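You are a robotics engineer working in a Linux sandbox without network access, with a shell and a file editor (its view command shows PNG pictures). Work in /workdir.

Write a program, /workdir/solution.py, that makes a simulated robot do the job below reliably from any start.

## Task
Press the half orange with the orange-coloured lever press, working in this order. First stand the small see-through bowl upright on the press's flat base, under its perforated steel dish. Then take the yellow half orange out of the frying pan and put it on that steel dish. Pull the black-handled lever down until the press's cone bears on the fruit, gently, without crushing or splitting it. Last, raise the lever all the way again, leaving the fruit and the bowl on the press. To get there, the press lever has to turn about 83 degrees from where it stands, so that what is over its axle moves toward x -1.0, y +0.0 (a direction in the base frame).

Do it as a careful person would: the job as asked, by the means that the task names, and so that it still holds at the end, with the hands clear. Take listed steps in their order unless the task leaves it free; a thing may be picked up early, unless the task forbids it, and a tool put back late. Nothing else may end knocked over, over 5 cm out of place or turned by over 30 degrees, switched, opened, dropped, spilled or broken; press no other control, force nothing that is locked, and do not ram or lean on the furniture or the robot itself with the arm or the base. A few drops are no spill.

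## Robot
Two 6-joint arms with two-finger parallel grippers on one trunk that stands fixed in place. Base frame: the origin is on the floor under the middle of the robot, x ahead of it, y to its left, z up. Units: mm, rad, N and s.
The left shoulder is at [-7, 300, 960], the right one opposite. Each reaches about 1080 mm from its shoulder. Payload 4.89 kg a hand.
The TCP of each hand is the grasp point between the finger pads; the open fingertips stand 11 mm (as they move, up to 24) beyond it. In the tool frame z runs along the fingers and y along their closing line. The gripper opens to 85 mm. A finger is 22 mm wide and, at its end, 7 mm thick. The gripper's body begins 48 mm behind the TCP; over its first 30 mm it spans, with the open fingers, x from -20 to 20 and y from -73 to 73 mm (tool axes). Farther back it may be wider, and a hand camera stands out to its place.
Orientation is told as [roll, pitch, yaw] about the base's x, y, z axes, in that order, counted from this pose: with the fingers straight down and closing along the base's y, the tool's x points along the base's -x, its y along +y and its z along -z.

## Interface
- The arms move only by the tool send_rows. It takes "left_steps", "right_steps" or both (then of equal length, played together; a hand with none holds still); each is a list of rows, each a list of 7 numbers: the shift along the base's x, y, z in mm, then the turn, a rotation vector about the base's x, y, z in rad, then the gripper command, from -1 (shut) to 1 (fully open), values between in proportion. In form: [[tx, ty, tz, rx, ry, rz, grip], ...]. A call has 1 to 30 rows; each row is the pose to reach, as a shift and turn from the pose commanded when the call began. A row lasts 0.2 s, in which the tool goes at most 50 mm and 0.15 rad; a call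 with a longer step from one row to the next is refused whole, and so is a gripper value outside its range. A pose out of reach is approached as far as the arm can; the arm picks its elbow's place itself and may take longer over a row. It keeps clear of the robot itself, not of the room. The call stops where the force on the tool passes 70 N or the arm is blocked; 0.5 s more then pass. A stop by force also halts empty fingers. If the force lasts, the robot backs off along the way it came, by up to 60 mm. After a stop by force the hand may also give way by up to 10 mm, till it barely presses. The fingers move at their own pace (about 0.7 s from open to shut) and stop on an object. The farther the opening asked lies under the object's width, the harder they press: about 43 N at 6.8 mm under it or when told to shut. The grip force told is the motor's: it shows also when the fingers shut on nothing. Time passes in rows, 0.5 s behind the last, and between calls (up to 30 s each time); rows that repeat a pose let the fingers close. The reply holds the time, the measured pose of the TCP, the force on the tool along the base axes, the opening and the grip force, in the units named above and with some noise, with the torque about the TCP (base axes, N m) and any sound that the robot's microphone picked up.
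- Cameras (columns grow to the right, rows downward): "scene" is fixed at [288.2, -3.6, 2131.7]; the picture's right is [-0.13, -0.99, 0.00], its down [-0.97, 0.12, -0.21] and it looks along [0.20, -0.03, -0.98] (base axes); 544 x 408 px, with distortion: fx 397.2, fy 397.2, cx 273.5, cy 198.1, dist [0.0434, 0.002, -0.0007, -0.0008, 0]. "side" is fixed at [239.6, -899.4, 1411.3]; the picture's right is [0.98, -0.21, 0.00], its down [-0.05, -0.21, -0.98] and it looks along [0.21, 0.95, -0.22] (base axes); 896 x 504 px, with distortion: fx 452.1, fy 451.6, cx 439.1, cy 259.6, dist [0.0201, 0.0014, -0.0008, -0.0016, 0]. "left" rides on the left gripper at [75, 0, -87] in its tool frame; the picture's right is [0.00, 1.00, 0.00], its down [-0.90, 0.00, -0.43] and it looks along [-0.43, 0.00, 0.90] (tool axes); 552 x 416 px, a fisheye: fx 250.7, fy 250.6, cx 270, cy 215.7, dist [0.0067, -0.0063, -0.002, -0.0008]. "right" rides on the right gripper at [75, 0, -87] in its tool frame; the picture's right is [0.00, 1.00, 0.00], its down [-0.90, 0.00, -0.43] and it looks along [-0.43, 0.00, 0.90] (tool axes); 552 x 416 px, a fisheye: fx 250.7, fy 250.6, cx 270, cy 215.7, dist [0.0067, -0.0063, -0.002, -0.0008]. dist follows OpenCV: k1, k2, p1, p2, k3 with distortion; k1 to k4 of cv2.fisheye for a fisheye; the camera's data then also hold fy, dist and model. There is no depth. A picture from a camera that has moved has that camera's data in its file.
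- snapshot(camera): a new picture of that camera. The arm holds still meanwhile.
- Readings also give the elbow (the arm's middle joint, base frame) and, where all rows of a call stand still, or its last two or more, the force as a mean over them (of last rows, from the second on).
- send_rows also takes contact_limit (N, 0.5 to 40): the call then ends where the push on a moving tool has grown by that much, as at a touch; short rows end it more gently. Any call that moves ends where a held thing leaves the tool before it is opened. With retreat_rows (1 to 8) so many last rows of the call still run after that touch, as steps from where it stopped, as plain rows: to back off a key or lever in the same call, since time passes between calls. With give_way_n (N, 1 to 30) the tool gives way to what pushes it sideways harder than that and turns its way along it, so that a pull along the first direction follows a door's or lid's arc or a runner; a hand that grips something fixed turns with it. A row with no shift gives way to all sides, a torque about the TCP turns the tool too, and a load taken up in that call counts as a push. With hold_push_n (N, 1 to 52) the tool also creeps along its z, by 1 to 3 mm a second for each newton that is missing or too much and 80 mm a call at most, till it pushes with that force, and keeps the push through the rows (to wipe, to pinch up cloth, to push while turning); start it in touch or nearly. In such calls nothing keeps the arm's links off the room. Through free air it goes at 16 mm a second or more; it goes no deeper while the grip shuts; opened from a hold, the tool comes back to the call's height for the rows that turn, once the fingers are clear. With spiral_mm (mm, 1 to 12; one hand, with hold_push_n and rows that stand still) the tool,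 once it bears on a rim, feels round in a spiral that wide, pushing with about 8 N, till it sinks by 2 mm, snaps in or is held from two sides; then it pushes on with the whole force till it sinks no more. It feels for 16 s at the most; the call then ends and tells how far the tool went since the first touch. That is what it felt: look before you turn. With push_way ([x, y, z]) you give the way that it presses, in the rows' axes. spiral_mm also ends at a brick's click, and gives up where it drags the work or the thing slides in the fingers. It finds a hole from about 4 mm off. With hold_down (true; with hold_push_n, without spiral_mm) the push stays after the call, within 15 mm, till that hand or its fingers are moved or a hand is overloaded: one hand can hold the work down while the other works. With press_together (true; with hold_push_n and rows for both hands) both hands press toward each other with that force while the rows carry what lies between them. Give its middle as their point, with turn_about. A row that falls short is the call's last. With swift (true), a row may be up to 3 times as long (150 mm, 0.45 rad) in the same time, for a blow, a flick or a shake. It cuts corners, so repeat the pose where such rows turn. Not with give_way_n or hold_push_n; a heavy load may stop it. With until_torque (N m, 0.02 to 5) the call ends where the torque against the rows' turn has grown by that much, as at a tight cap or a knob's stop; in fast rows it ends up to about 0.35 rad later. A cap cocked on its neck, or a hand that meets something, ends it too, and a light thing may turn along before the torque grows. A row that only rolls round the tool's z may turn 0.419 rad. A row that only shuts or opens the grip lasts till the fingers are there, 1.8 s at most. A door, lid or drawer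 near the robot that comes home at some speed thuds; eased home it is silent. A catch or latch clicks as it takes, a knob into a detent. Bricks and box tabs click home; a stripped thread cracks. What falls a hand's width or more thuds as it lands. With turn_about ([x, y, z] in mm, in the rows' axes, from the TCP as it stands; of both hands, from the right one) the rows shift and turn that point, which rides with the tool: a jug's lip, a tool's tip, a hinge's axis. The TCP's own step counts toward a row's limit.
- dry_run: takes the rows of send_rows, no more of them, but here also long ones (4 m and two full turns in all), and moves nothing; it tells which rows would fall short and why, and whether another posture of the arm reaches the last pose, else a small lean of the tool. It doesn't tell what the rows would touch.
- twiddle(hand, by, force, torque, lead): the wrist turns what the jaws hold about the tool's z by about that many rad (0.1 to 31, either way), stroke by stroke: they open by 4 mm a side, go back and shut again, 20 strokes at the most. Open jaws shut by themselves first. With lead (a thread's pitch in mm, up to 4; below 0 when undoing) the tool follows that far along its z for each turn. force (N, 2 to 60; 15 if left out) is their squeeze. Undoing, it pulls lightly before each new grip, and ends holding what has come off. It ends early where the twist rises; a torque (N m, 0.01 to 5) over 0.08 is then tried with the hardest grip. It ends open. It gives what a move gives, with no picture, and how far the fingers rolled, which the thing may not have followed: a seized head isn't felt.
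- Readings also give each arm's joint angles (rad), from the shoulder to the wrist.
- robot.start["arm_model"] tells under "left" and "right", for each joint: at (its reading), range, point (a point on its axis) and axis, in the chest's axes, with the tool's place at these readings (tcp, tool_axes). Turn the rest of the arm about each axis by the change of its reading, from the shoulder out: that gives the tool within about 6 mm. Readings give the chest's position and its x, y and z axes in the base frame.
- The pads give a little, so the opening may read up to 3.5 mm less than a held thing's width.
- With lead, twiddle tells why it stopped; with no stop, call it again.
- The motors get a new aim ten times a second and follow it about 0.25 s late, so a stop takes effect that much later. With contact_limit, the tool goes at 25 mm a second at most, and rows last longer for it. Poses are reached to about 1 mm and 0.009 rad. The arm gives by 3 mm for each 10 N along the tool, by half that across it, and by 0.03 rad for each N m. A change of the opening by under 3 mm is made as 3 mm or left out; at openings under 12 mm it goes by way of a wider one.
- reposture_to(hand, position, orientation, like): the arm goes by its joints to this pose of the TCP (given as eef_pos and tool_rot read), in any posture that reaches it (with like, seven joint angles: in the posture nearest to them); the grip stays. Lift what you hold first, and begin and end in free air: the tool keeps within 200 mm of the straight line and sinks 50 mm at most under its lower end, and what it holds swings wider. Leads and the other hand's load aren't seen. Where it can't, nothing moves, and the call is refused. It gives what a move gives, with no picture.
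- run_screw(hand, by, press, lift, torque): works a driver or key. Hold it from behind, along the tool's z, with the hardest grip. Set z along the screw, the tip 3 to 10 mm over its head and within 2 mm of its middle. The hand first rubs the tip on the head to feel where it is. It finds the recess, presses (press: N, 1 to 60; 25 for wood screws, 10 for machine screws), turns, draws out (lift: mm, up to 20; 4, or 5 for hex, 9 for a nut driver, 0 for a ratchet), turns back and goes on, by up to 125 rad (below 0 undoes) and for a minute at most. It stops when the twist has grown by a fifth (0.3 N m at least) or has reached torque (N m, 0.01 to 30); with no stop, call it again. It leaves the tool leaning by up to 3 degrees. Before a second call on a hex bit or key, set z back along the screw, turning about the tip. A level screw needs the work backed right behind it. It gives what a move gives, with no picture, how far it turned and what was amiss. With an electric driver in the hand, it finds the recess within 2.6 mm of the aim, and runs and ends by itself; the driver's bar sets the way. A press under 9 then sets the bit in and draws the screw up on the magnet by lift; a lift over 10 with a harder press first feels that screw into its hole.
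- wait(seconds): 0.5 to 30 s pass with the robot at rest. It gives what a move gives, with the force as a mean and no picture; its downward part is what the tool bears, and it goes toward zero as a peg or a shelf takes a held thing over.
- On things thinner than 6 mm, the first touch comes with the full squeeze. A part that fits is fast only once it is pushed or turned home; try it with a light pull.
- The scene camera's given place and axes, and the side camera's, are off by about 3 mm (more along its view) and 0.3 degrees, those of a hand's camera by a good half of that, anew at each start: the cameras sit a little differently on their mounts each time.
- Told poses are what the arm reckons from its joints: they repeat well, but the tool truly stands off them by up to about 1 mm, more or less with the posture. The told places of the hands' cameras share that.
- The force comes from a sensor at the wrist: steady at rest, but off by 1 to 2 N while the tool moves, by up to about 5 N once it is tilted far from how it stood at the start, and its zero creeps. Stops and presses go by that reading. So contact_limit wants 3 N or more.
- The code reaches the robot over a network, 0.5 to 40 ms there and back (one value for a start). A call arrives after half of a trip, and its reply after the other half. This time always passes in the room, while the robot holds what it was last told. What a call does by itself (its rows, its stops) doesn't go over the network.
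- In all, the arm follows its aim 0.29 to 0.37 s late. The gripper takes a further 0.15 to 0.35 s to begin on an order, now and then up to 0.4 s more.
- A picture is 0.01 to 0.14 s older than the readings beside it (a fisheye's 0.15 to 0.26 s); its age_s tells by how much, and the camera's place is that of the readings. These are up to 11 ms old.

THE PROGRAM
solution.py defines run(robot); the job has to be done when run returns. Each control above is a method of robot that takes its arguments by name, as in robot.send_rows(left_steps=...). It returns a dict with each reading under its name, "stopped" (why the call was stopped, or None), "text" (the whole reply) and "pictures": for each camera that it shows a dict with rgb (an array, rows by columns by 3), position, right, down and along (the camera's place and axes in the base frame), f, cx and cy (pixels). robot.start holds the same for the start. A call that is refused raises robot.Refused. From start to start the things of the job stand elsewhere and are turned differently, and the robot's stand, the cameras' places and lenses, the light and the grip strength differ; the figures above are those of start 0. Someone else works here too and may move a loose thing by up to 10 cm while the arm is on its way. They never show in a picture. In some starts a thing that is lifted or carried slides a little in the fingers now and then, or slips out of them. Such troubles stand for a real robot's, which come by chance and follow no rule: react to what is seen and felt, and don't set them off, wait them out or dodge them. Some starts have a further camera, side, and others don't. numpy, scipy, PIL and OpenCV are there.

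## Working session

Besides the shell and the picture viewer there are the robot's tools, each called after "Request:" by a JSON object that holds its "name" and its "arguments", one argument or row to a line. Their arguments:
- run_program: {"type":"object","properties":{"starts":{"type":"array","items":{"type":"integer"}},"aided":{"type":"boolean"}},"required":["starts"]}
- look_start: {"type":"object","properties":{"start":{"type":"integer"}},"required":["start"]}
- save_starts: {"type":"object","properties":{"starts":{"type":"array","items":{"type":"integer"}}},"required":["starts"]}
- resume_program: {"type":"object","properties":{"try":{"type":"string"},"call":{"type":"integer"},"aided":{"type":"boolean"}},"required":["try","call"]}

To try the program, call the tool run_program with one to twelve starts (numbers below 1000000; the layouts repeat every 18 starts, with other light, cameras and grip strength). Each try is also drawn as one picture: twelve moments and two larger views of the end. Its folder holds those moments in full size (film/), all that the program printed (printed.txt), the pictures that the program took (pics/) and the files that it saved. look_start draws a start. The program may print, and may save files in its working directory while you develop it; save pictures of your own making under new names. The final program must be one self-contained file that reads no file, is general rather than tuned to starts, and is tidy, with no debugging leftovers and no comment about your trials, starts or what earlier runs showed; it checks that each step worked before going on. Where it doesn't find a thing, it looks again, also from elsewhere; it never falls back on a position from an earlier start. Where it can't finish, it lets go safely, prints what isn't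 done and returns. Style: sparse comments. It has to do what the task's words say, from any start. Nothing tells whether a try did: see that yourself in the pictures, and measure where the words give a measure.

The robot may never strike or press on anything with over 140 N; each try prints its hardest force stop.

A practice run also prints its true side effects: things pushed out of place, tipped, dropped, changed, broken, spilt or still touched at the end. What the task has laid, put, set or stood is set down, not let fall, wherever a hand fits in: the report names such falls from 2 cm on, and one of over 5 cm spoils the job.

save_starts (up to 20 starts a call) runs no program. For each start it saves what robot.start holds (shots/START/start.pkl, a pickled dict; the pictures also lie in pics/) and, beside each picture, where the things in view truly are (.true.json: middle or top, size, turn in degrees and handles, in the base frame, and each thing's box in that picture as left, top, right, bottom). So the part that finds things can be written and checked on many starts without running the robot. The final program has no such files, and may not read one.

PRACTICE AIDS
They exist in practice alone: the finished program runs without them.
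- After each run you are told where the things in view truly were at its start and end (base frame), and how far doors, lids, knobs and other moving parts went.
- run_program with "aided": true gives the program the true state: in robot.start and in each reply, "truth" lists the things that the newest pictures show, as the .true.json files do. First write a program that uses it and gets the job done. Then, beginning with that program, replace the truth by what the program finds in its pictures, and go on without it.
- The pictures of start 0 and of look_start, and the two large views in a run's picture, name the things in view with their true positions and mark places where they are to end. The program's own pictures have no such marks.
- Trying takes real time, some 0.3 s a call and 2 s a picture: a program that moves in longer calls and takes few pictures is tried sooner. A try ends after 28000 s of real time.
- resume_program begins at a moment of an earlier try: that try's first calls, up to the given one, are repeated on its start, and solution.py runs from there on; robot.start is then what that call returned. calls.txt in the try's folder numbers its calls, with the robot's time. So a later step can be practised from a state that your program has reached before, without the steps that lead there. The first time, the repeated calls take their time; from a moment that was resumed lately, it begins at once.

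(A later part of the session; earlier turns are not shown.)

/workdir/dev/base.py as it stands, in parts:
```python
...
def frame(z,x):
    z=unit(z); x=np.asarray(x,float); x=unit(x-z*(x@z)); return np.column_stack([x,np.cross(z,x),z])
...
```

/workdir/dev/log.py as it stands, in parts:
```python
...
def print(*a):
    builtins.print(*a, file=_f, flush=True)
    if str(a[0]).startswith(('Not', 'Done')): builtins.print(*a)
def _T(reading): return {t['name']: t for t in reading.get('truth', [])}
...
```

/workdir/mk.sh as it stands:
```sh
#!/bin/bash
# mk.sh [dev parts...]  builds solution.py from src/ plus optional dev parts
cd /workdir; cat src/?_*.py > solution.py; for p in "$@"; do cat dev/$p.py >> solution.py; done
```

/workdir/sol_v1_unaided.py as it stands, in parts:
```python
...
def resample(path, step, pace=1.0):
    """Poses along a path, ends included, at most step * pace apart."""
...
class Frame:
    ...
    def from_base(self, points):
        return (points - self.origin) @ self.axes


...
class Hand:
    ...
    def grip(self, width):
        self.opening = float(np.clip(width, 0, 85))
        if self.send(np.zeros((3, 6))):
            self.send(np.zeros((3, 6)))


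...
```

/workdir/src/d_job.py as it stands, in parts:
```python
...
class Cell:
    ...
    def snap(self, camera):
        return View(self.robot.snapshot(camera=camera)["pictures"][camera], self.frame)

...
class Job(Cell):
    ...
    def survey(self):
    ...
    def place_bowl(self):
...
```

Request:
{"name": "run_program", "arguments": {
  "starts": [32,33,42],
  "aided": true
}}

```text
start 32: the program ran to its end; ended at 53 s after 24 calls; force stops 0; side effects: clear bowl is still touched; picture: runs/049_start32/film.png
truly, at the start (base frame, mm): clear bowl middle [805.0, -72.0, 883.0], turned 0.0 degrees; press foot top [535.0, -160.0, 874.0], turned -90.0 degrees; orange half middle [650.0, 115.0, 1005.0], turned 0.0 degrees; press dish top [540.0, -160.0, 1032.0], turned -90.0 degrees; press lever middle [627.0, -160.0, 1221.0], turned to 95.0 degrees (shut 0.0, open 95.0); ginger root middle [663.0, -289.0, 1574.0], turned 60.0 degrees; steel plate middle [700.0, -300.0, 1570.0], turned 0.0 degrees; yellow-rimmed sieve middle [700.0, -334.0, 1610.0], turned -90.0 degrees
truly, at the end (base frame, mm): clear bowl middle [528.0, -161.0, 899.0], turned -33.0 degrees; press foot top [535.0, -160.0, 874.0], turned -90.0 degrees; orange half middle [650.0, 115.0, 1005.0], turned 0.0 degrees; press dish top [540.0, -160.0, 1032.0], turned -90.0 degrees; press lever middle [627.0, -160.0, 1221.0], turned to 95.0 degrees (shut 0.0, open 95.0); citrus press middle [555.0, -160.0, 976.0], turned -90.0 degrees; right stove knob middle [475.0, 155.0, 911.0], turned to 0.0 degrees (shut 0.0, open 160.0); frying pan middle [592.0, 162.0, 1016.0], turned 141.0 degrees; salt bowl lid middle [822.0, -195.0, 939.0], turned 0.0 degrees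; salt bowl middle [822.0, -195.0, 891.0], turned 0.0 degrees
truly, parts that move: press lever turns from 0 (shut) to 95 (open) degrees: 95 at the start, 95 to 95 on the way, 95 at the end; right stove knob turns from 0 (shut) to 160 (open) degrees: 0 at the start, 0 to 0 on the way, 0 at the end
26 [208.  78.  44.] tool [ -3. -52.  36.] t 1 lean -15 5.7 18.0
28 [202.  80.  64.] tool [ -3. -51.  37.] t 2 lean -15 5.7 18.0
30 [182.  81. 107.] tool [ -3. -51.  38.] t 3 lean -14 5.7 17.6
33 [157.  92. 139.] tool [ -3. -51.  38.] t 6 lean -12 5.7 17.7
35 [115. 104. 143.] tool [ -3. -49.  46.] t 10 lean -14 5.7 18.2
37 [ 68. 105. 138.] tool [ -3. -49.  45.] t 8 lean -15 5.7 17.5
40 [ 21. 110. 130.] tool [ -3. -49.  45.] t 6 lean -16 5.7 17.9
42 [-26. 106. 119.] tool [ -2. -49.  45.] t 5 lean -16 5.7 17.9
45 [-68.  92. 101.] tool [ -3. -49.  46.] t 4 lean -17 5.7 17.5
48 [-94.  56.  89.] tool [ -3. -49.  45.] t 2 lean -19 5.7 17.4
49 [-94.  32.  73.] tool [ -3. -49.  45.] t 2 lean -20 5.7 17.7
51 [-82.  28.  68.] tool [ -4. -50.  45.] t 2 lean -20 5.7 17.4
52 [-71.  23.  63.] tool [ -3. -49.  45.] t 2 lean -20 5.7 17.4
53 [-69.  23.  62.] tool [ -3. -50.  45.] t 2 lean -21 5.7 17.2

start 33: the program ran to its end; ended at 54 s after 24 calls; force stops 0; side effects: clear bowl is still touched; picture: runs/049_start33/film.png
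truly, at the start (base frame, mm): clear bowl middle [905.0, -72.0, 883.0], turned 0.0 degrees; press foot top [635.0, -160.0, 874.0], turned -90.0 degrees; orange half middle [750.0, 115.0, 1005.0], turned 0.0 degrees; press dish top [640.0, -160.0, 1032.0], turned -90.0 degrees; press lever middle [727.0, -160.0, 1221.0], turned to 95.0 degrees (shut 0.0, open 95.0)
truly, at the end (base frame, mm): clear bowl middle [627.0, -162.0, 905.0], turned -33.0 degrees; press foot top [635.0, -160.0, 874.0], turned -90.0 degrees; orange half middle [750.0, 115.0, 1005.0], turned 0.0 degrees; press dish top [640.0, -160.0, 1032.0], turned -90.0 degrees; press lever middle [727.0, -160.0, 1221.0], turned to 95.0 degrees (shut 0.0, open 95.0); citrus press middle [655.0, -160.0, 976.0], turned -90.0 degrees; right stove knob middle [575.0, 155.0, 911.0], turned to 0.0 degrees (shut 0.0, open 160.0); frying pan middle [692.0, 162.0, 1016.0], turned 141.0 degrees; salt bowl lid middle [922.0, -195.0, 939.0], turned 0.0 degrees; salt bowl middle [922.0, -195.0, 891.0], turned 0.0 degrees
truly, parts that move: press lever turns from 0 (shut) to 95 (open) degrees: 95 at the start, 95 to 95 on the way, 95 at the end; right stove knob turns from 0 (shut) to 160 (open) degrees: 0 at the start, 0 to 0 on the way, 0 at the end
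26 [206.  81.  43.] tool [  0. -51.  34.] t 1 lean -15 5.5 22.7
28 [201.  85.  65.] tool [ -0. -50.  35.] t 1 lean -15 5.5 23.0
31 [179.  83. 107.] tool [ -0. -51.  35.] t 1 lean -14 5.5 23.3
33 [156.  93. 139.] tool [  0. -51.  36.] t 5 lean -13 5.5 22.9
35 [114. 104. 143.] tool [  0. -51.  35.] t 6 lean -14 5.5 21.8
38 [ 67. 105. 138.] tool [  0. -51.  35.] t 4 lean -16 5.5 22.9
40 [ 20. 109. 130.] tool [ -1. -51.  36.] t 2 lean -16 5.5 22.7
43 [-27. 105. 119.] tool [  0. -50.  35.] t 1 lean -16 5.5 22.2
46 [-69.  91. 100.] tool [  0. -51.  35.] t 1 lean -17 5.5 22.7
48 [-95.  56.  88.] tool [  0. -51.  35.] t 3 lean -19 5.5 22.9
50 [-95.  32.  72.] tool [  0. -50.  35.] t 4 lean -20 5.5 22.7
52 [-82.  28.  67.] tool [  0. -50.  35.] t 4 lean -20 5.5 23.2
53 [-70.  23.  62.] tool [ -0. -50.  35.] t 4 lean -20 5.5 22.5
54 [-68.  23.  60.] tool [ -0. -50.  35.] t 4 lean -20 5.5 22.7

start 42: the program ran to its end; ended at 50 s after 22 calls; force stops 0; side effects: none; picture: runs/049_start42/film.png
truly, at the start (base frame, mm): clear bowl middle [782.0, -1.0, 883.0], turned -175.0 degrees; press foot top [535.0, -110.0, 874.0], turned -90.0 degrees; orange half middle [650.0, 165.0, 1005.0], turned 0.0 degrees; press dish top [540.0, -110.0, 1032.0], turned -90.0 degrees; press lever middle [627.0, -110.0, 1221.0], turned to 95.0 degrees (shut 0.0, open 95.0); ginger root middle [663.0, -239.0, 1574.0], turned 60.0 degrees; steel plate middle [700.0, -250.0, 1570.0], turned 0.0 degrees; yellow-rimmed sieve middle [700.0, -284.0, 1610.0], turned -90.0 degrees
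truly, at the end (base frame, mm): clear bowl middle [521.0, -41.0, 897.0], turned 155.0 degrees; press foot top [535.0, -110.0, 874.0], turned -90.0 degrees; orange half middle [650.0, 165.0, 1005.0], turned 0.0 degrees; press dish top [540.0, -110.0, 1032.0], turned -90.0 degrees; press lever middle [627.0, -110.0, 1221.0], turned to 95.0 degrees (shut 0.0, open 95.0); citrus press middle [555.0, -110.0, 976.0], turned -90.0 degrees; right stove knob middle [475.0, 205.0, 911.0], turned to 0.0 degrees (shut 0.0, open 160.0); frying pan middle [592.0, 212.0, 1016.0], turned 141.0 degrees; salt bowl lid middle [822.0, -145.0, 939.0], turned 0.0 degrees; salt bowl middle [822.0, -145.0, 891.0], turned 0.0 degrees
truly, parts that move: press lever turns from 0 (shut) to 95 (open) degrees: 95 at the start, 95 to 95 on the way, 95 at the end; right stove knob turns from 0 (shut) to 160 (open) degrees: 0 at the start, 0 to 0 on the way, 0 at the end
28 [184.  89.  43.] tool [ -5. -52.  34.] t 0 lean -15 6.0 18.5
30 [183.  83.  65.] tool [ -6. -51.  36.] t 1 lean -15 6.0 18.4
32 [174.  76. 105.] tool [ -5. -52.  36.] t 4 lean -13 6.0 18.5
34 [157.  86. 138.] tool [ -5. -51.  35.] t 7 lean -12 6.0 18.0
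37 [120. 101. 144.] tool [ -6. -51.  36.] t 9 lean -13 6.0 18.8
39 [ 75. 104. 139.] tool [ -5. -51.  35.] t 7 lean -15 6.0 17.8
42 [ 28. 107. 132.] tool [ -5. -51.  35.] t 4 lean -16 6.0 18.7
44 [-19. 106. 122.] tool [ -6. -51.  35.] t 2 lean -16 6.0 18.5
47 [-61.  94. 105.] tool [ -5. -51.  35.] t 1 lean -17 6.0 18.5
49 [-87.  73.  93.] tool [-23. -44.  73.] t 0 lean -18 0.0 14.8
50 [-83.  80.  96.] tool [-14. -43.  75.] t 0 lean -18 0.0 14.7
```

```bash
cd /workdir; cat > dev/e7.py <<'E'
import zlib
TRIG = {'up75': lambda p: p[:, 2] > 75, 'up100': lambda p: p[:, 2] > 100, 'x0': lambda p: p[:, 0] < 0, 'x-25': lambda p: p[:, 0] < -25, 'x-45': lambda p: p[:, 0] < -45,
        'x-60': lambda p: p[:, 0] < -60, 'x-72': lambda p: p[:, 0] < -72, 'x-82': lambda p: p[:, 0] < -82, 'y65': lambda p: (p[:, 1] < 65) & (p[:, 0] < 0), 'x-35': lambda p: p[:, 0] < -35}
DROP = []
def play(self, path, step, touch=None, pace=1.0):
    if not len(self.load) or not DROP: return _play(self, path, step, touch, pace)
    p, r = resample(path, 3); hit = np.flatnonzero(TRIG[DROP[0]](p))
    if not len(hit): return _play(self, path, step, touch, pace)
    if hit[0] > 1 and not _play(self, (p[:hit[0]], r[:hit[0]]), step, touch, pace): return False
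    self.grip(22); self.grip(0); state(self, 'dropped ' + DROP.pop())
    return False
def state(h, t):
    h.cell.snap('right'); o = _T(h.cell.robot.shot).get('clear bowl')
    builtins.print(t, f"{h.cell.reading['clock']:.0f}s", o and (h.cell.frame.from_base(np.array(o['centre'])).round(), o['tilt']))
_play, Hand.play = Hand.play, play
def run(robot):
    DROP.append(list(TRIG)[zlib.crc32(str(robot.start['pictures']['scene']['position']).encode()) % len(TRIG)])
    j = Job(robot); j.survey()
    try: j.place_bowl()
    except Unfinished as e: builtins.print('UNFINISHED', e)
    state(j.hand, 'end')
E
./mk.sh log e7
```

```text
(no output)
```

Request:
{"name": "run_program", "arguments": {
  "starts": [50,51,52,53,55,56,57,59,60,61,62,63],
  "aided": true
}}

```text
start 50: the program ran to its end; ended at 85 s after 38 calls; force stops 0; side effects: none; picture: runs/050_start50/film.png
truly, at the start (base frame, mm): clear bowl middle [805.0, -72.0, 883.0], turned 0.0 degrees; press foot top [535.0, -160.0, 874.0], turned -90.0 degrees; orange half middle [650.0, 115.0, 1005.0], turned 0.0 degrees; press dish top [540.0, -160.0, 1032.0], turned -90.0 degrees; press lever middle [627.0, -160.0, 1221.0], turned to 95.0 degrees (shut 0.0, open 95.0); ginger root middle [663.0, -289.0, 1574.0], turned 60.0 degrees; steel plate middle [700.0, -300.0, 1570.0], turned 0.0 degrees; yellow-rimmed sieve middle [700.0, -334.0, 1610.0], turned -90.0 degrees
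truly, at the end (base frame, mm): clear bowl middle [528.0, -163.0, 897.0], turned -31.0 degrees; press foot top [535.0, -160.0, 874.0], turned -90.0 degrees; orange half middle [650.0, 115.0, 1005.0], turned 0.0 degrees; press dish top [540.0, -160.0, 1032.0], turned -90.0 degrees; press lever middle [627.0, -160.0, 1221.0], turned to 95.0 degrees (shut 0.0, open 95.0); citrus press middle [555.0, -160.0, 976.0], turned -90.0 degrees; right stove knob middle [475.0, 155.0, 911.0], turned to 0.0 degrees (shut 0.0, open 160.0); frying pan middle [592.0, 162.0, 1016.0], turned 141.0 degrees; salt bowl lid middle [822.0, -195.0, 939.0], turned 0.0 degrees; salt bowl middle [822.0, -195.0, 891.0], turned 0.0 degrees
truly, parts that move: press lever turns from 0 (shut) to 95 (open) degrees: 95 at the start, 95 to 95 on the way, 95 at the end; right stove knob turns from 0 (shut) to 160 (open) degrees: 0 at the start, 0 to 0 on the way, 0 at the end
dropped x-82 46s (array([-28.,  68.,  36.]), 0)
end 84s (array([-11.,  -0.,  36.]), 0)

start 51: the program ran to its end; ended at 87 s after 38 calls; force stops 0; side effects: none; picture: runs/050_start51/film.png
truly, at the start (base frame, mm): clear bowl middle [905.0, -72.0, 883.0], turned 0.0 degrees; press foot top [635.0, -160.0, 874.0], turned -90.0 degrees; orange half middle [750.0, 115.0, 1005.0], turned 0.0 degrees; press dish top [640.0, -160.0, 1032.0], turned -90.0 degrees; press lever middle [727.0, -160.0, 1221.0], turned to 95.0 degrees (shut 0.0, open 95.0)
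truly, at the end (base frame, mm): clear bowl middle [626.0, -168.0, 897.0], turned -40.0 degrees; press foot top [635.0, -160.0, 874.0], turned -90.0 degrees; orange half middle [750.0, 115.0, 1005.0], turned 0.0 degrees; press dish top [640.0, -160.0, 1032.0], turned -90.0 degrees; press lever middle [727.0, -160.0, 1221.0], turned to 95.0 degrees (shut 0.0, open 95.0); citrus press middle [655.0, -160.0, 976.0], turned -90.0 degrees; right stove knob middle [575.0, 155.0, 911.0], turned to 0.0 degrees (shut 0.0, open 160.0); frying pan middle [692.0, 162.0, 1016.0], turned 141.0 degrees; salt bowl lid middle [922.0, -195.0, 939.0], turned 0.0 degrees; salt bowl middle [922.0, -195.0, 891.0], turned 0.0 degrees
truly, parts that move: press lever turns from 0 (shut) to 95 (open) degrees: 95 at the start, 95 to 95 on the way, 95 at the end; right stove knob turns from 0 (shut) to 160 (open) degrees: 0 at the start, 0 to 0 on the way, 0 at the end
dropped x-45 45s (array([-1., 94., 32.]), 16)
end 86s (array([-16.,  -7.,  36.]), 0)

start 52: the program ran to its end; ended at 109 s after 51 calls; force stops 0; side effects: none; picture: runs/050_start52/film.png
truly, at the start (base frame, mm): clear bowl middle [905.0, -72.0, 883.0], turned 0.0 degrees; press foot top [635.0, -160.0, 874.0], turned -90.0 degrees; orange half middle [750.0, 115.0, 1005.0], turned 0.0 degrees; press dish top [640.0, -160.0, 1032.0], turned -90.0 degrees; press lever middle [727.0, -160.0, 1221.0], turned to 95.0 degrees (shut 0.0, open 95.0)
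truly, at the end (base frame, mm): clear bowl middle [628.0, -157.0, 897.0], turned -40.0 degrees; press foot top [635.0, -160.0, 874.0], turned -90.0 degrees; orange half middle [750.0, 115.0, 1005.0], turned 0.0 degrees; press dish top [640.0, -160.0, 1032.0], turned -90.0 degrees; press lever middle [727.0, -160.0, 1221.0], turned to 95.0 degrees (shut 0.0, open 95.0); citrus press middle [655.0, -160.0, 976.0], turned -90.0 degrees; right stove knob middle [575.0, 155.0, 911.0], turned to 0.0 degrees (shut 0.0, open 160.0); frying pan middle [692.0, 162.0, 1016.0], turned 141.0 degrees; salt bowl lid middle [922.0, -195.0, 939.0], turned 0.0 degrees; salt bowl middle [922.0, -195.0, 891.0], turned 0.0 degrees
truly, parts that move: press lever turns from 0 (shut) to 95 (open) degrees: 95 at the start, 95 to 95 on the way, 95 at the end; right stove knob turns from 0 (shut) to 160 (open) degrees: 0 at the start, 0 to 0 on the way, 0 at the end
dropped x-45 45s (array([ 7., 91., 34.]), 16)
end 108s (array([-12.,   2.,  38.]), 0)

start 53: the program ran to its end; ended at 85 s after 38 calls; force stops 0; side effects: none; picture: runs/050_start53/film.png
truly, at the start (base frame, mm): clear bowl middle [905.0, -72.0, 883.0], turned 0.0 degrees; press foot top [635.0, -160.0, 874.0], turned -90.0 degrees; orange half middle [750.0, 115.0, 1005.0], turned 0.0 degrees; press dish top [640.0, -160.0, 1032.0], turned -90.0 degrees; press lever middle [727.0, -160.0, 1221.0], turned to 95.0 degrees (shut 0.0, open 95.0)
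truly, at the end (base frame, mm): clear bowl middle [623.0, -166.0, 897.0], turned -42.0 degrees; press foot top [635.0, -160.0, 874.0], turned -90.0 degrees; orange half middle [750.0, 115.0, 1005.0], turned 0.0 degrees; press dish top [640.0, -160.0, 1032.0], turned -90.0 degrees; press lever middle [727.0, -160.0, 1221.0], turned to 95.0 degrees (shut 0.0, open 95.0); citrus press middle [655.0, -160.0, 976.0], turned -90.0 degrees; right stove knob middle [575.0, 155.0, 911.0], turned to 0.0 degrees (shut 0.0, open 160.0); frying pan middle [692.0, 162.0, 1016.0], turned 141.0 degrees; salt bowl lid middle [922.0, -195.0, 939.0], turned 0.0 degrees; salt bowl middle [922.0, -195.0, 891.0], turned 0.0 degrees
truly, parts that move: press lever turns from 0 (shut) to 95 (open) degrees: 95 at the start, 95 to 95 on the way, 95 at the end; right stove knob turns from 0 (shut) to 160 (open) degrees: 0 at the start, 0 to 0 on the way, 0 at the end
dropped x-60 45s (array([-7., 91., 33.]), 16)
end 84s (array([-16.,  -5.,  36.]), 0)

start 55: the program ran to its end; ended at 85 s after 39 calls; force stops 0; side effects: none; picture: runs/050_start55/film.png
truly, at the start (base frame, mm): clear bowl middle [823.0, -5.0, 883.0], turned -175.0 degrees; press foot top [585.0, -110.0, 874.0], turned -90.0 degrees; orange half middle [700.0, 165.0, 1005.0], turned 0.0 degrees; press dish top [590.0, -110.0, 1032.0], turned -90.0 degrees; press lever middle [677.0, -110.0, 1221.0], turned to 95.0 degrees (shut 0.0, open 95.0); ginger root middle [713.0, -239.0, 1574.0], turned 60.0 degrees; steel plate middle [750.0, -250.0, 1570.0], turned 0.0 degrees; yellow-rimmed sieve middle [750.0, -284.0, 1610.0], turned -90.0 degrees
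truly, at the end (base frame, mm): clear bowl middle [572.0, -117.0, 897.0], turned 143.0 degrees; press foot top [585.0, -110.0, 874.0], turned -90.0 degrees; orange half middle [700.0, 165.0, 1005.0], turned 0.0 degrees; press dish top [590.0, -110.0, 1032.0], turned -90.0 degrees; press lever middle [677.0, -110.0, 1221.0], turned to 95.0 degrees (shut 0.0, open 95.0); citrus press middle [605.0, -110.0, 976.0], turned -90.0 degrees; right stove knob middle [525.0, 205.0, 911.0], turned to 0.0 degrees (shut 0.0, open 160.0); frying pan middle [642.0, 212.0, 1016.0], turned 141.0 degrees; salt bowl lid middle [872.0, -145.0, 939.0], turned 0.0 degrees; salt bowl middle [872.0, -145.0, 891.0], turned 0.0 degrees
truly, parts that move: press lever turns from 0 (shut) to 95 (open) degrees: 95 at the start, 95 to 95 on the way, 95 at the end; right stove knob turns from 0 (shut) to 160 (open) degrees: 0 at the start, 0 to 0 on the way, 0 at the end
dropped x-25 44s (array([  8., 101.,  33.]), 14)
end 84s (array([-18.,  -5.,  38.]), 0)

start 56: the program ran to its end; ended at 88 s after 39 calls; force stops 0; side effects: none; picture: runs/050_start56/film.png
truly, at the start (base frame, mm): clear bowl middle [827.0, -51.0, 884.0], turned 12.0 degrees; press foot top [585.0, -160.0, 874.0], turned -90.0 degrees; orange half middle [700.0, 115.0, 1005.0], turned 0.0 degrees; press dish top [590.0, -160.0, 1032.0], turned -90.0 degrees; press lever middle [677.0, -160.0, 1221.0], turned to 95.0 degrees (shut 0.0, open 95.0); ginger root middle [713.0, -289.0, 1574.0], turned 60.0 degrees
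truly, at the end (base frame, mm): clear bowl middle [576.0, -157.0, 897.0], turned -33.0 degrees; press foot top [585.0, -160.0, 874.0], turned -90.0 degrees; orange half middle [700.0, 115.0, 1005.0], turned 0.0 degrees; press dish top [590.0, -160.0, 1032.0], turned -90.0 degrees; press lever middle [677.0, -160.0, 1221.0], turned to 95.0 degrees (shut 0.0, open 95.0); citrus press middle [605.0, -160.0, 976.0], turned -90.0 degrees; right stove knob middle [525.0, 155.0, 911.0], turned to 0.0 degrees (shut 0.0, open 160.0); frying pan middle [642.0, 162.0, 1016.0], turned 141.0 degrees; salt bowl lid middle [872.0, -195.0, 939.0], turned 0.0 degrees; salt bowl middle [872.0, -195.0, 891.0], turned 0.0 degrees
truly, parts that move: press lever turns from 0 (shut) to 95 (open) degrees: 95 at the start, 95 to 95 on the way, 95 at the end; right stove knob turns from 0 (shut) to 160 (open) degrees: 0 at the start, 0 to 0 on the way, 0 at the end
dropped x-72 48s (array([-13.,  73.,  34.]), 0)
end 88s (array([-11.,   3.,  34.]), 0)

start 57: the program ran to its end; ended at 87 s after 39 calls; force stops 0; side effects: none; picture: runs/050_start57/film.png
truly, at the start (base frame, mm): clear bowl middle [763.0, -4.0, 883.0], turned 2.0 degrees; press foot top [535.0, -110.0, 874.0], turned -90.0 degrees; orange half middle [650.0, 165.0, 1005.0], turned 0.0 degrees; press dish top [540.0, -110.0, 1032.0], turned -90.0 degrees; press lever middle [627.0, -110.0, 1221.0], turned to 95.0 degrees (shut 0.0, open 95.0); steel plate middle [700.0, -250.0, 1570.0], turned 0.0 degrees; yellow-rimmed sieve middle [700.0, -284.0, 1610.0], turned -90.0 degrees
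truly, at the end (base frame, mm): clear bowl middle [522.0, -116.0, 897.0], turned -33.0 degrees; press foot top [535.0, -110.0, 874.0], turned -90.0 degrees; orange half middle [650.0, 165.0, 1005.0], turned 0.0 degrees; press dish top [540.0, -110.0, 1032.0], turned -90.0 degrees; press lever middle [627.0, -110.0, 1221.0], turned to 95.0 degrees (shut 0.0, open 95.0); citrus press middle [555.0, -110.0, 976.0], turned -90.0 degrees; right stove knob middle [475.0, 205.0, 911.0], turned to 0.0 degrees (shut 0.0, open 160.0); frying pan middle [592.0, 212.0, 1016.0], turned 141.0 degrees; salt bowl lid middle [822.0, -145.0, 939.0], turned 0.0 degrees; salt bowl middle [822.0, -145.0, 891.0], turned 0.0 degrees
truly, parts that move: press lever turns from 0 (shut) to 95 (open) degrees: 95 at the start, 95 to 95 on the way, 95 at the end; right stove knob turns from 0 (shut) to 160 (open) degrees: 0 at the start, 0 to 0 on the way, 0 at the end
dropped x-60 46s (array([-12.,  89.,  36.]), 17)
end 86s (array([-18.,  -7.,  39.]), 0)

start 59: the program ran to its end; ended at 88 s after 38 calls; force stops 0; side effects: none; picture: runs/050_start59/film.png
truly, at the start (base frame, mm): clear bowl middle [774.0, 1.0, 883.0], turned 102.0 degrees; press foot top [485.0, -110.0, 874.0], turned -90.0 degrees; orange half middle [600.0, 165.0, 1005.0], turned 0.0 degrees; press dish top [490.0, -110.0, 1032.0], turned -90.0 degrees; press lever middle [577.0, -110.0, 1221.0], turned to 95.0 degrees (shut 0.0, open 95.0); ginger root middle [613.0, -239.0, 1574.0], turned 60.0 degrees; steel plate middle [650.0, -250.0, 1570.0], turned 0.0 degrees; yellow-rimmed sieve middle [650.0, -284.0, 1610.0], turned -90.0 degrees
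truly, at the end (base frame, mm): clear bowl middle [479.0, -110.0, 897.0], turned 69.0 degrees; press foot top [485.0, -110.0, 874.0], turned -90.0 degrees; orange half middle [600.0, 165.0, 1005.0], turned 0.0 degrees; press dish top [490.0, -110.0, 1032.0], turned -90.0 degrees; press lever middle [577.0, -110.0, 1221.0], turned to 95.0 degrees (shut 0.0, open 95.0); citrus press middle [505.0, -110.0, 976.0], turned -90.0 degrees; right stove knob middle [425.0, 205.0, 911.0], turned to 0.0 degrees (shut 0.0, open 160.0); frying pan middle [542.0, 212.0, 1016.0], turned 141.0 degrees; salt bowl lid middle [772.0, -145.0, 939.0], turned 0.0 degrees; salt bowl middle [772.0, -145.0, 891.0], turned 0.0 degrees
truly, parts that move: press lever turns from 0 (shut) to 95 (open) degrees: 95 at the start, 95 to 95 on the way, 95 at the end; right stove knob turns from 0 (shut) to 160 (open) degrees: 0 at the start, 0 to 0 on the way, 0 at the end
dropped y65 48s (array([-37.,  49.,  35.]), 0)
end 87s (array([-13.,   0.,  35.]), 0)

start 60: the program ran to its end; ended at 109 s after 49 calls; force stops 0; side effects: none; picture: runs/050_start60/film.png
truly, at the start (base frame, mm): clear bowl middle [782.0, -1.0, 883.0], turned -175.0 degrees; press foot top [535.0, -110.0, 874.0], turned -90.0 degrees; orange half middle [650.0, 165.0, 1005.0], turned 0.0 degrees; press dish top [540.0, -110.0, 1032.0], turned -90.0 degrees; press lever middle [627.0, -110.0, 1221.0], turned to 95.0 degrees (shut 0.0, open 95.0); ginger root middle [663.0, -239.0, 1574.0], turned 60.0 degrees; steel plate middle [700.0, -250.0, 1570.0], turned 0.0 degrees; yellow-rimmed sieve middle [700.0, -284.0, 1610.0], turned -90.0 degrees
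truly, at the end (base frame, mm): clear bowl middle [521.0, -114.0, 897.0], turned 180.0 degrees; press foot top [535.0, -110.0, 874.0], turned -90.0 degrees; orange half middle [650.0, 165.0, 1005.0], turned 0.0 degrees; press dish top [540.0, -110.0, 1032.0], turned -90.0 degrees; press lever middle [627.0, -110.0, 1221.0], turned to 95.0 degrees (shut 0.0, open 95.0); citrus press middle [555.0, -110.0, 976.0], turned -90.0 degrees; right stove knob middle [475.0, 205.0, 911.0], turned to 0.0 degrees (shut 0.0, open 160.0); frying pan middle [592.0, 212.0, 1016.0], turned 141.0 degrees; salt bowl lid middle [822.0, -145.0, 939.0], turned 0.0 degrees; salt bowl middle [822.0, -145.0, 891.0], turned 0.0 degrees
truly, parts that move: press lever turns from 0 (shut) to 95 (open) degrees: 95 at the start, 95 to 95 on the way, 95 at the end; right stove knob turns from 0 (shut) to 160 (open) degrees: 0 at the start, 0 to 0 on the way, 0 at the end
dropped x-45 64s (array([-82.,  94.,  31.]), 16)
end 108s (array([-16.,  -2.,  35.]), 0)

start 61: the program ran to its end; ended at 100 s after 47 calls; force stops 0; side effects: none; picture: runs/050_start61/film.png
truly, at the start (base frame, mm): clear bowl middle [771.0, -104.0, 883.0], turned 98.0 degrees; press foot top [535.0, -210.0, 874.0], turned -90.0 degrees; orange half middle [650.0, 65.0, 1005.0], turned 0.0 degrees; press dish top [540.0, -210.0, 1032.0], turned -90.0 degrees; press lever middle [627.0, -210.0, 1221.0], turned to 95.0 degrees (shut 0.0, open 95.0); glass pot lid middle [655.0, 492.0, 1123.0], turned 0.0 degrees; frying pan middle [592.0, 112.0, 1016.0], turned 141.0 degrees; black pot middle [655.0, 492.0, 1044.0], turned 55.0 degrees; right stove knob middle [475.0, 105.0, 911.0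], turned to 0.0 degrees (shut 0.0, open 160.0); ginger root middle [663.0, -339.0, 1574.0], turned 60.0 degrees; left stove knob middle [475.0, 540.0, 911.0], turned to 0.0 degrees (shut 0.0, open 160.0); big red cooker switch middle [874.0, 395.0, 1416.0], turned to 0.0 degrees (shut 0.0, open 22.0); steel plate middle [700.0, -350.0, 1570.0], turned 0.0 degrees; yellow-rimmed sieve middle [700.0, -384.0, 1610.0], turned -90.0 degrees; small red socket switch middle [874.0, 437.0, 1432.0], turned to 0.0 degrees (shut 0.0, open 22.0)
truly, at the end (base frame, mm): clear bowl middle [526.0, -211.0, 897.0], turned 58.0 degrees; press foot top [535.0, -210.0, 874.0], turned -90.0 degrees; orange half middle [650.0, 65.0, 1005.0], turned 0.0 degrees; press dish top [540.0, -210.0, 1032.0], turned -90.0 degrees; press lever middle [627.0, -210.0, 1221.0], turned to 95.0 degrees (shut 0.0, open 95.0); citrus press middle [555.0, -210.0, 976.0], turned -90.0 degrees; right stove knob middle [475.0, 105.0, 911.0], turned to 0.0 degrees (shut 0.0, open 160.0); frying pan middle [592.0, 112.0, 1016.0], turned 141.0 degrees; salt bowl lid middle [822.0, -245.0, 939.0], turned 0.0 degrees; salt bowl middle [822.0, -245.0, 891.0], turned 0.0 degrees
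truly, parts that move: press lever turns from 0 (shut) to 95 (open) degrees: 95 at the start, 95 to 95 on the way, 95 at the end; right stove knob turns from 0 (shut) to 160 (open) degrees: 0 at the start, 0 to 0 on the way, 0 at the end; left stove knob turns from 0 (shut) to 160 (open) degrees: 0 at the start, 0 to 0 on the way, 0 at the end; big red cooker switch turns from 0 (shut) to 22 (open) degrees: 0 at the start, 0 to 0 on the way, 0 at the end; small red socket switch turns from 0 (shut) to 22 (open) degrees: 0 at the start, 0 to 0 on the way, 0 at the end
dropped y65 61s (array([-33.,  50.,  39.]), 0)
end 99s (array([-13.,   0.,  39.]), 0)

start 62: the program ran to its end; ended at 91 s after 40 calls; force stops 0; side effects: none; picture: runs/050_start62/film.png
truly, at the start (base frame, mm): clear bowl middle [719.0, -5.0, 883.0], turned -7.0 degrees; press foot top [485.0, -110.0, 874.0], turned -90.0 degrees; orange half middle [600.0, 165.0, 1005.0], turned 0.0 degrees; press dish top [490.0, -110.0, 1032.0], turned -90.0 degrees; press lever middle [577.0, -110.0, 1221.0], turned to 95.0 degrees (shut 0.0, open 95.0); ginger root middle [613.0, -239.0, 1574.0], turned 60.0 degrees; steel plate middle [650.0, -250.0, 1570.0], turned 0.0 degrees; yellow-rimmed sieve middle [650.0, -284.0, 1610.0], turned -90.0 degrees
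truly, at the end (base frame, mm): clear bowl middle [479.0, -113.0, 897.0], turned -57.0 degrees; press foot top [485.0, -110.0, 874.0], turned -90.0 degrees; orange half middle [600.0, 165.0, 1005.0], turned 0.0 degrees; press dish top [490.0, -110.0, 1032.0], turned -90.0 degrees; press lever middle [577.0, -110.0, 1221.0], turned to 95.0 degrees (shut 0.0, open 95.0); citrus press middle [505.0, -110.0, 976.0], turned -90.0 degrees; right stove knob middle [425.0, 205.0, 911.0], turned to 0.0 degrees (shut 0.0, open 160.0); frying pan middle [542.0, 212.0, 1016.0], turned 141.0 degrees; salt bowl lid middle [772.0, -145.0, 939.0], turned 0.0 degrees; salt bowl middle [772.0, -145.0, 891.0], turned 0.0 degrees
truly, parts that move: press lever turns from 0 (shut) to 95 (open) degrees: 95 at the start, 95 to 95 on the way, 95 at the end; right stove knob turns from 0 (shut) to 160 (open) degrees: 0 at the start, 0 to 0 on the way, 0 at the end
dropped up100 36s (array([221.,  77.,  21.]), 0)
end 91s (array([-12.,  -1.,  35.]), 0)

start 63: the program ran to its end; ended at 191 s after 80 calls; force stops 0; side effects: none; picture: runs/050_start63/film.png
truly, at the start (base frame, mm): clear bowl middle [798.0, -55.0, 883.0], turned 83.0 degrees; press foot top [585.0, -160.0, 874.0], turned -90.0 degrees; orange half middle [700.0, 115.0, 1005.0], turned 0.0 degrees; press dish top [590.0, -160.0, 1032.0], turned -90.0 degrees; press lever middle [677.0, -160.0, 1221.0], turned to 95.0 degrees (shut 0.0, open 95.0); steel plate middle [750.0, -300.0, 1570.0], turned 0.0 degrees
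truly, at the end (base frame, mm): clear bowl middle [575.0, -136.0, 897.0], turned 78.0 degrees; press foot top [585.0, -160.0, 874.0], turned -90.0 degrees; orange half middle [700.0, 115.0, 1005.0], turned 0.0 degrees; press dish top [590.0, -160.0, 1032.0], turned -90.0 degrees; press lever middle [677.0, -160.0, 1221.0], turned to 95.0 degrees (shut 0.0, open 95.0); citrus press middle [605.0, -160.0, 976.0], turned -90.0 degrees; right stove knob middle [525.0, 155.0, 911.0], turned to 0.0 degrees (shut 0.0, open 160.0); frying pan middle [642.0, 162.0, 1016.0], turned 141.0 degrees; salt bowl lid middle [872.0, -195.0, 939.0], turned 0.0 degrees; salt bowl middle [872.0, -195.0, 891.0], turned 0.0 degrees
truly, parts that move: press lever turns from 0 (shut) to 95 (open) degrees: 95 at the start, 95 to 95 on the way, 95 at the end; right stove knob turns from 0 (shut) to 160 (open) degrees: 0 at the start, 0 to 0 on the way, 0 at the end
dropped x-25 66s (array([ 18., 122.,  44.]), 33)
UNFINISHED the bowl could not be brought to its place
end 191s (array([-15.,  24.,  38.]), 0)
```

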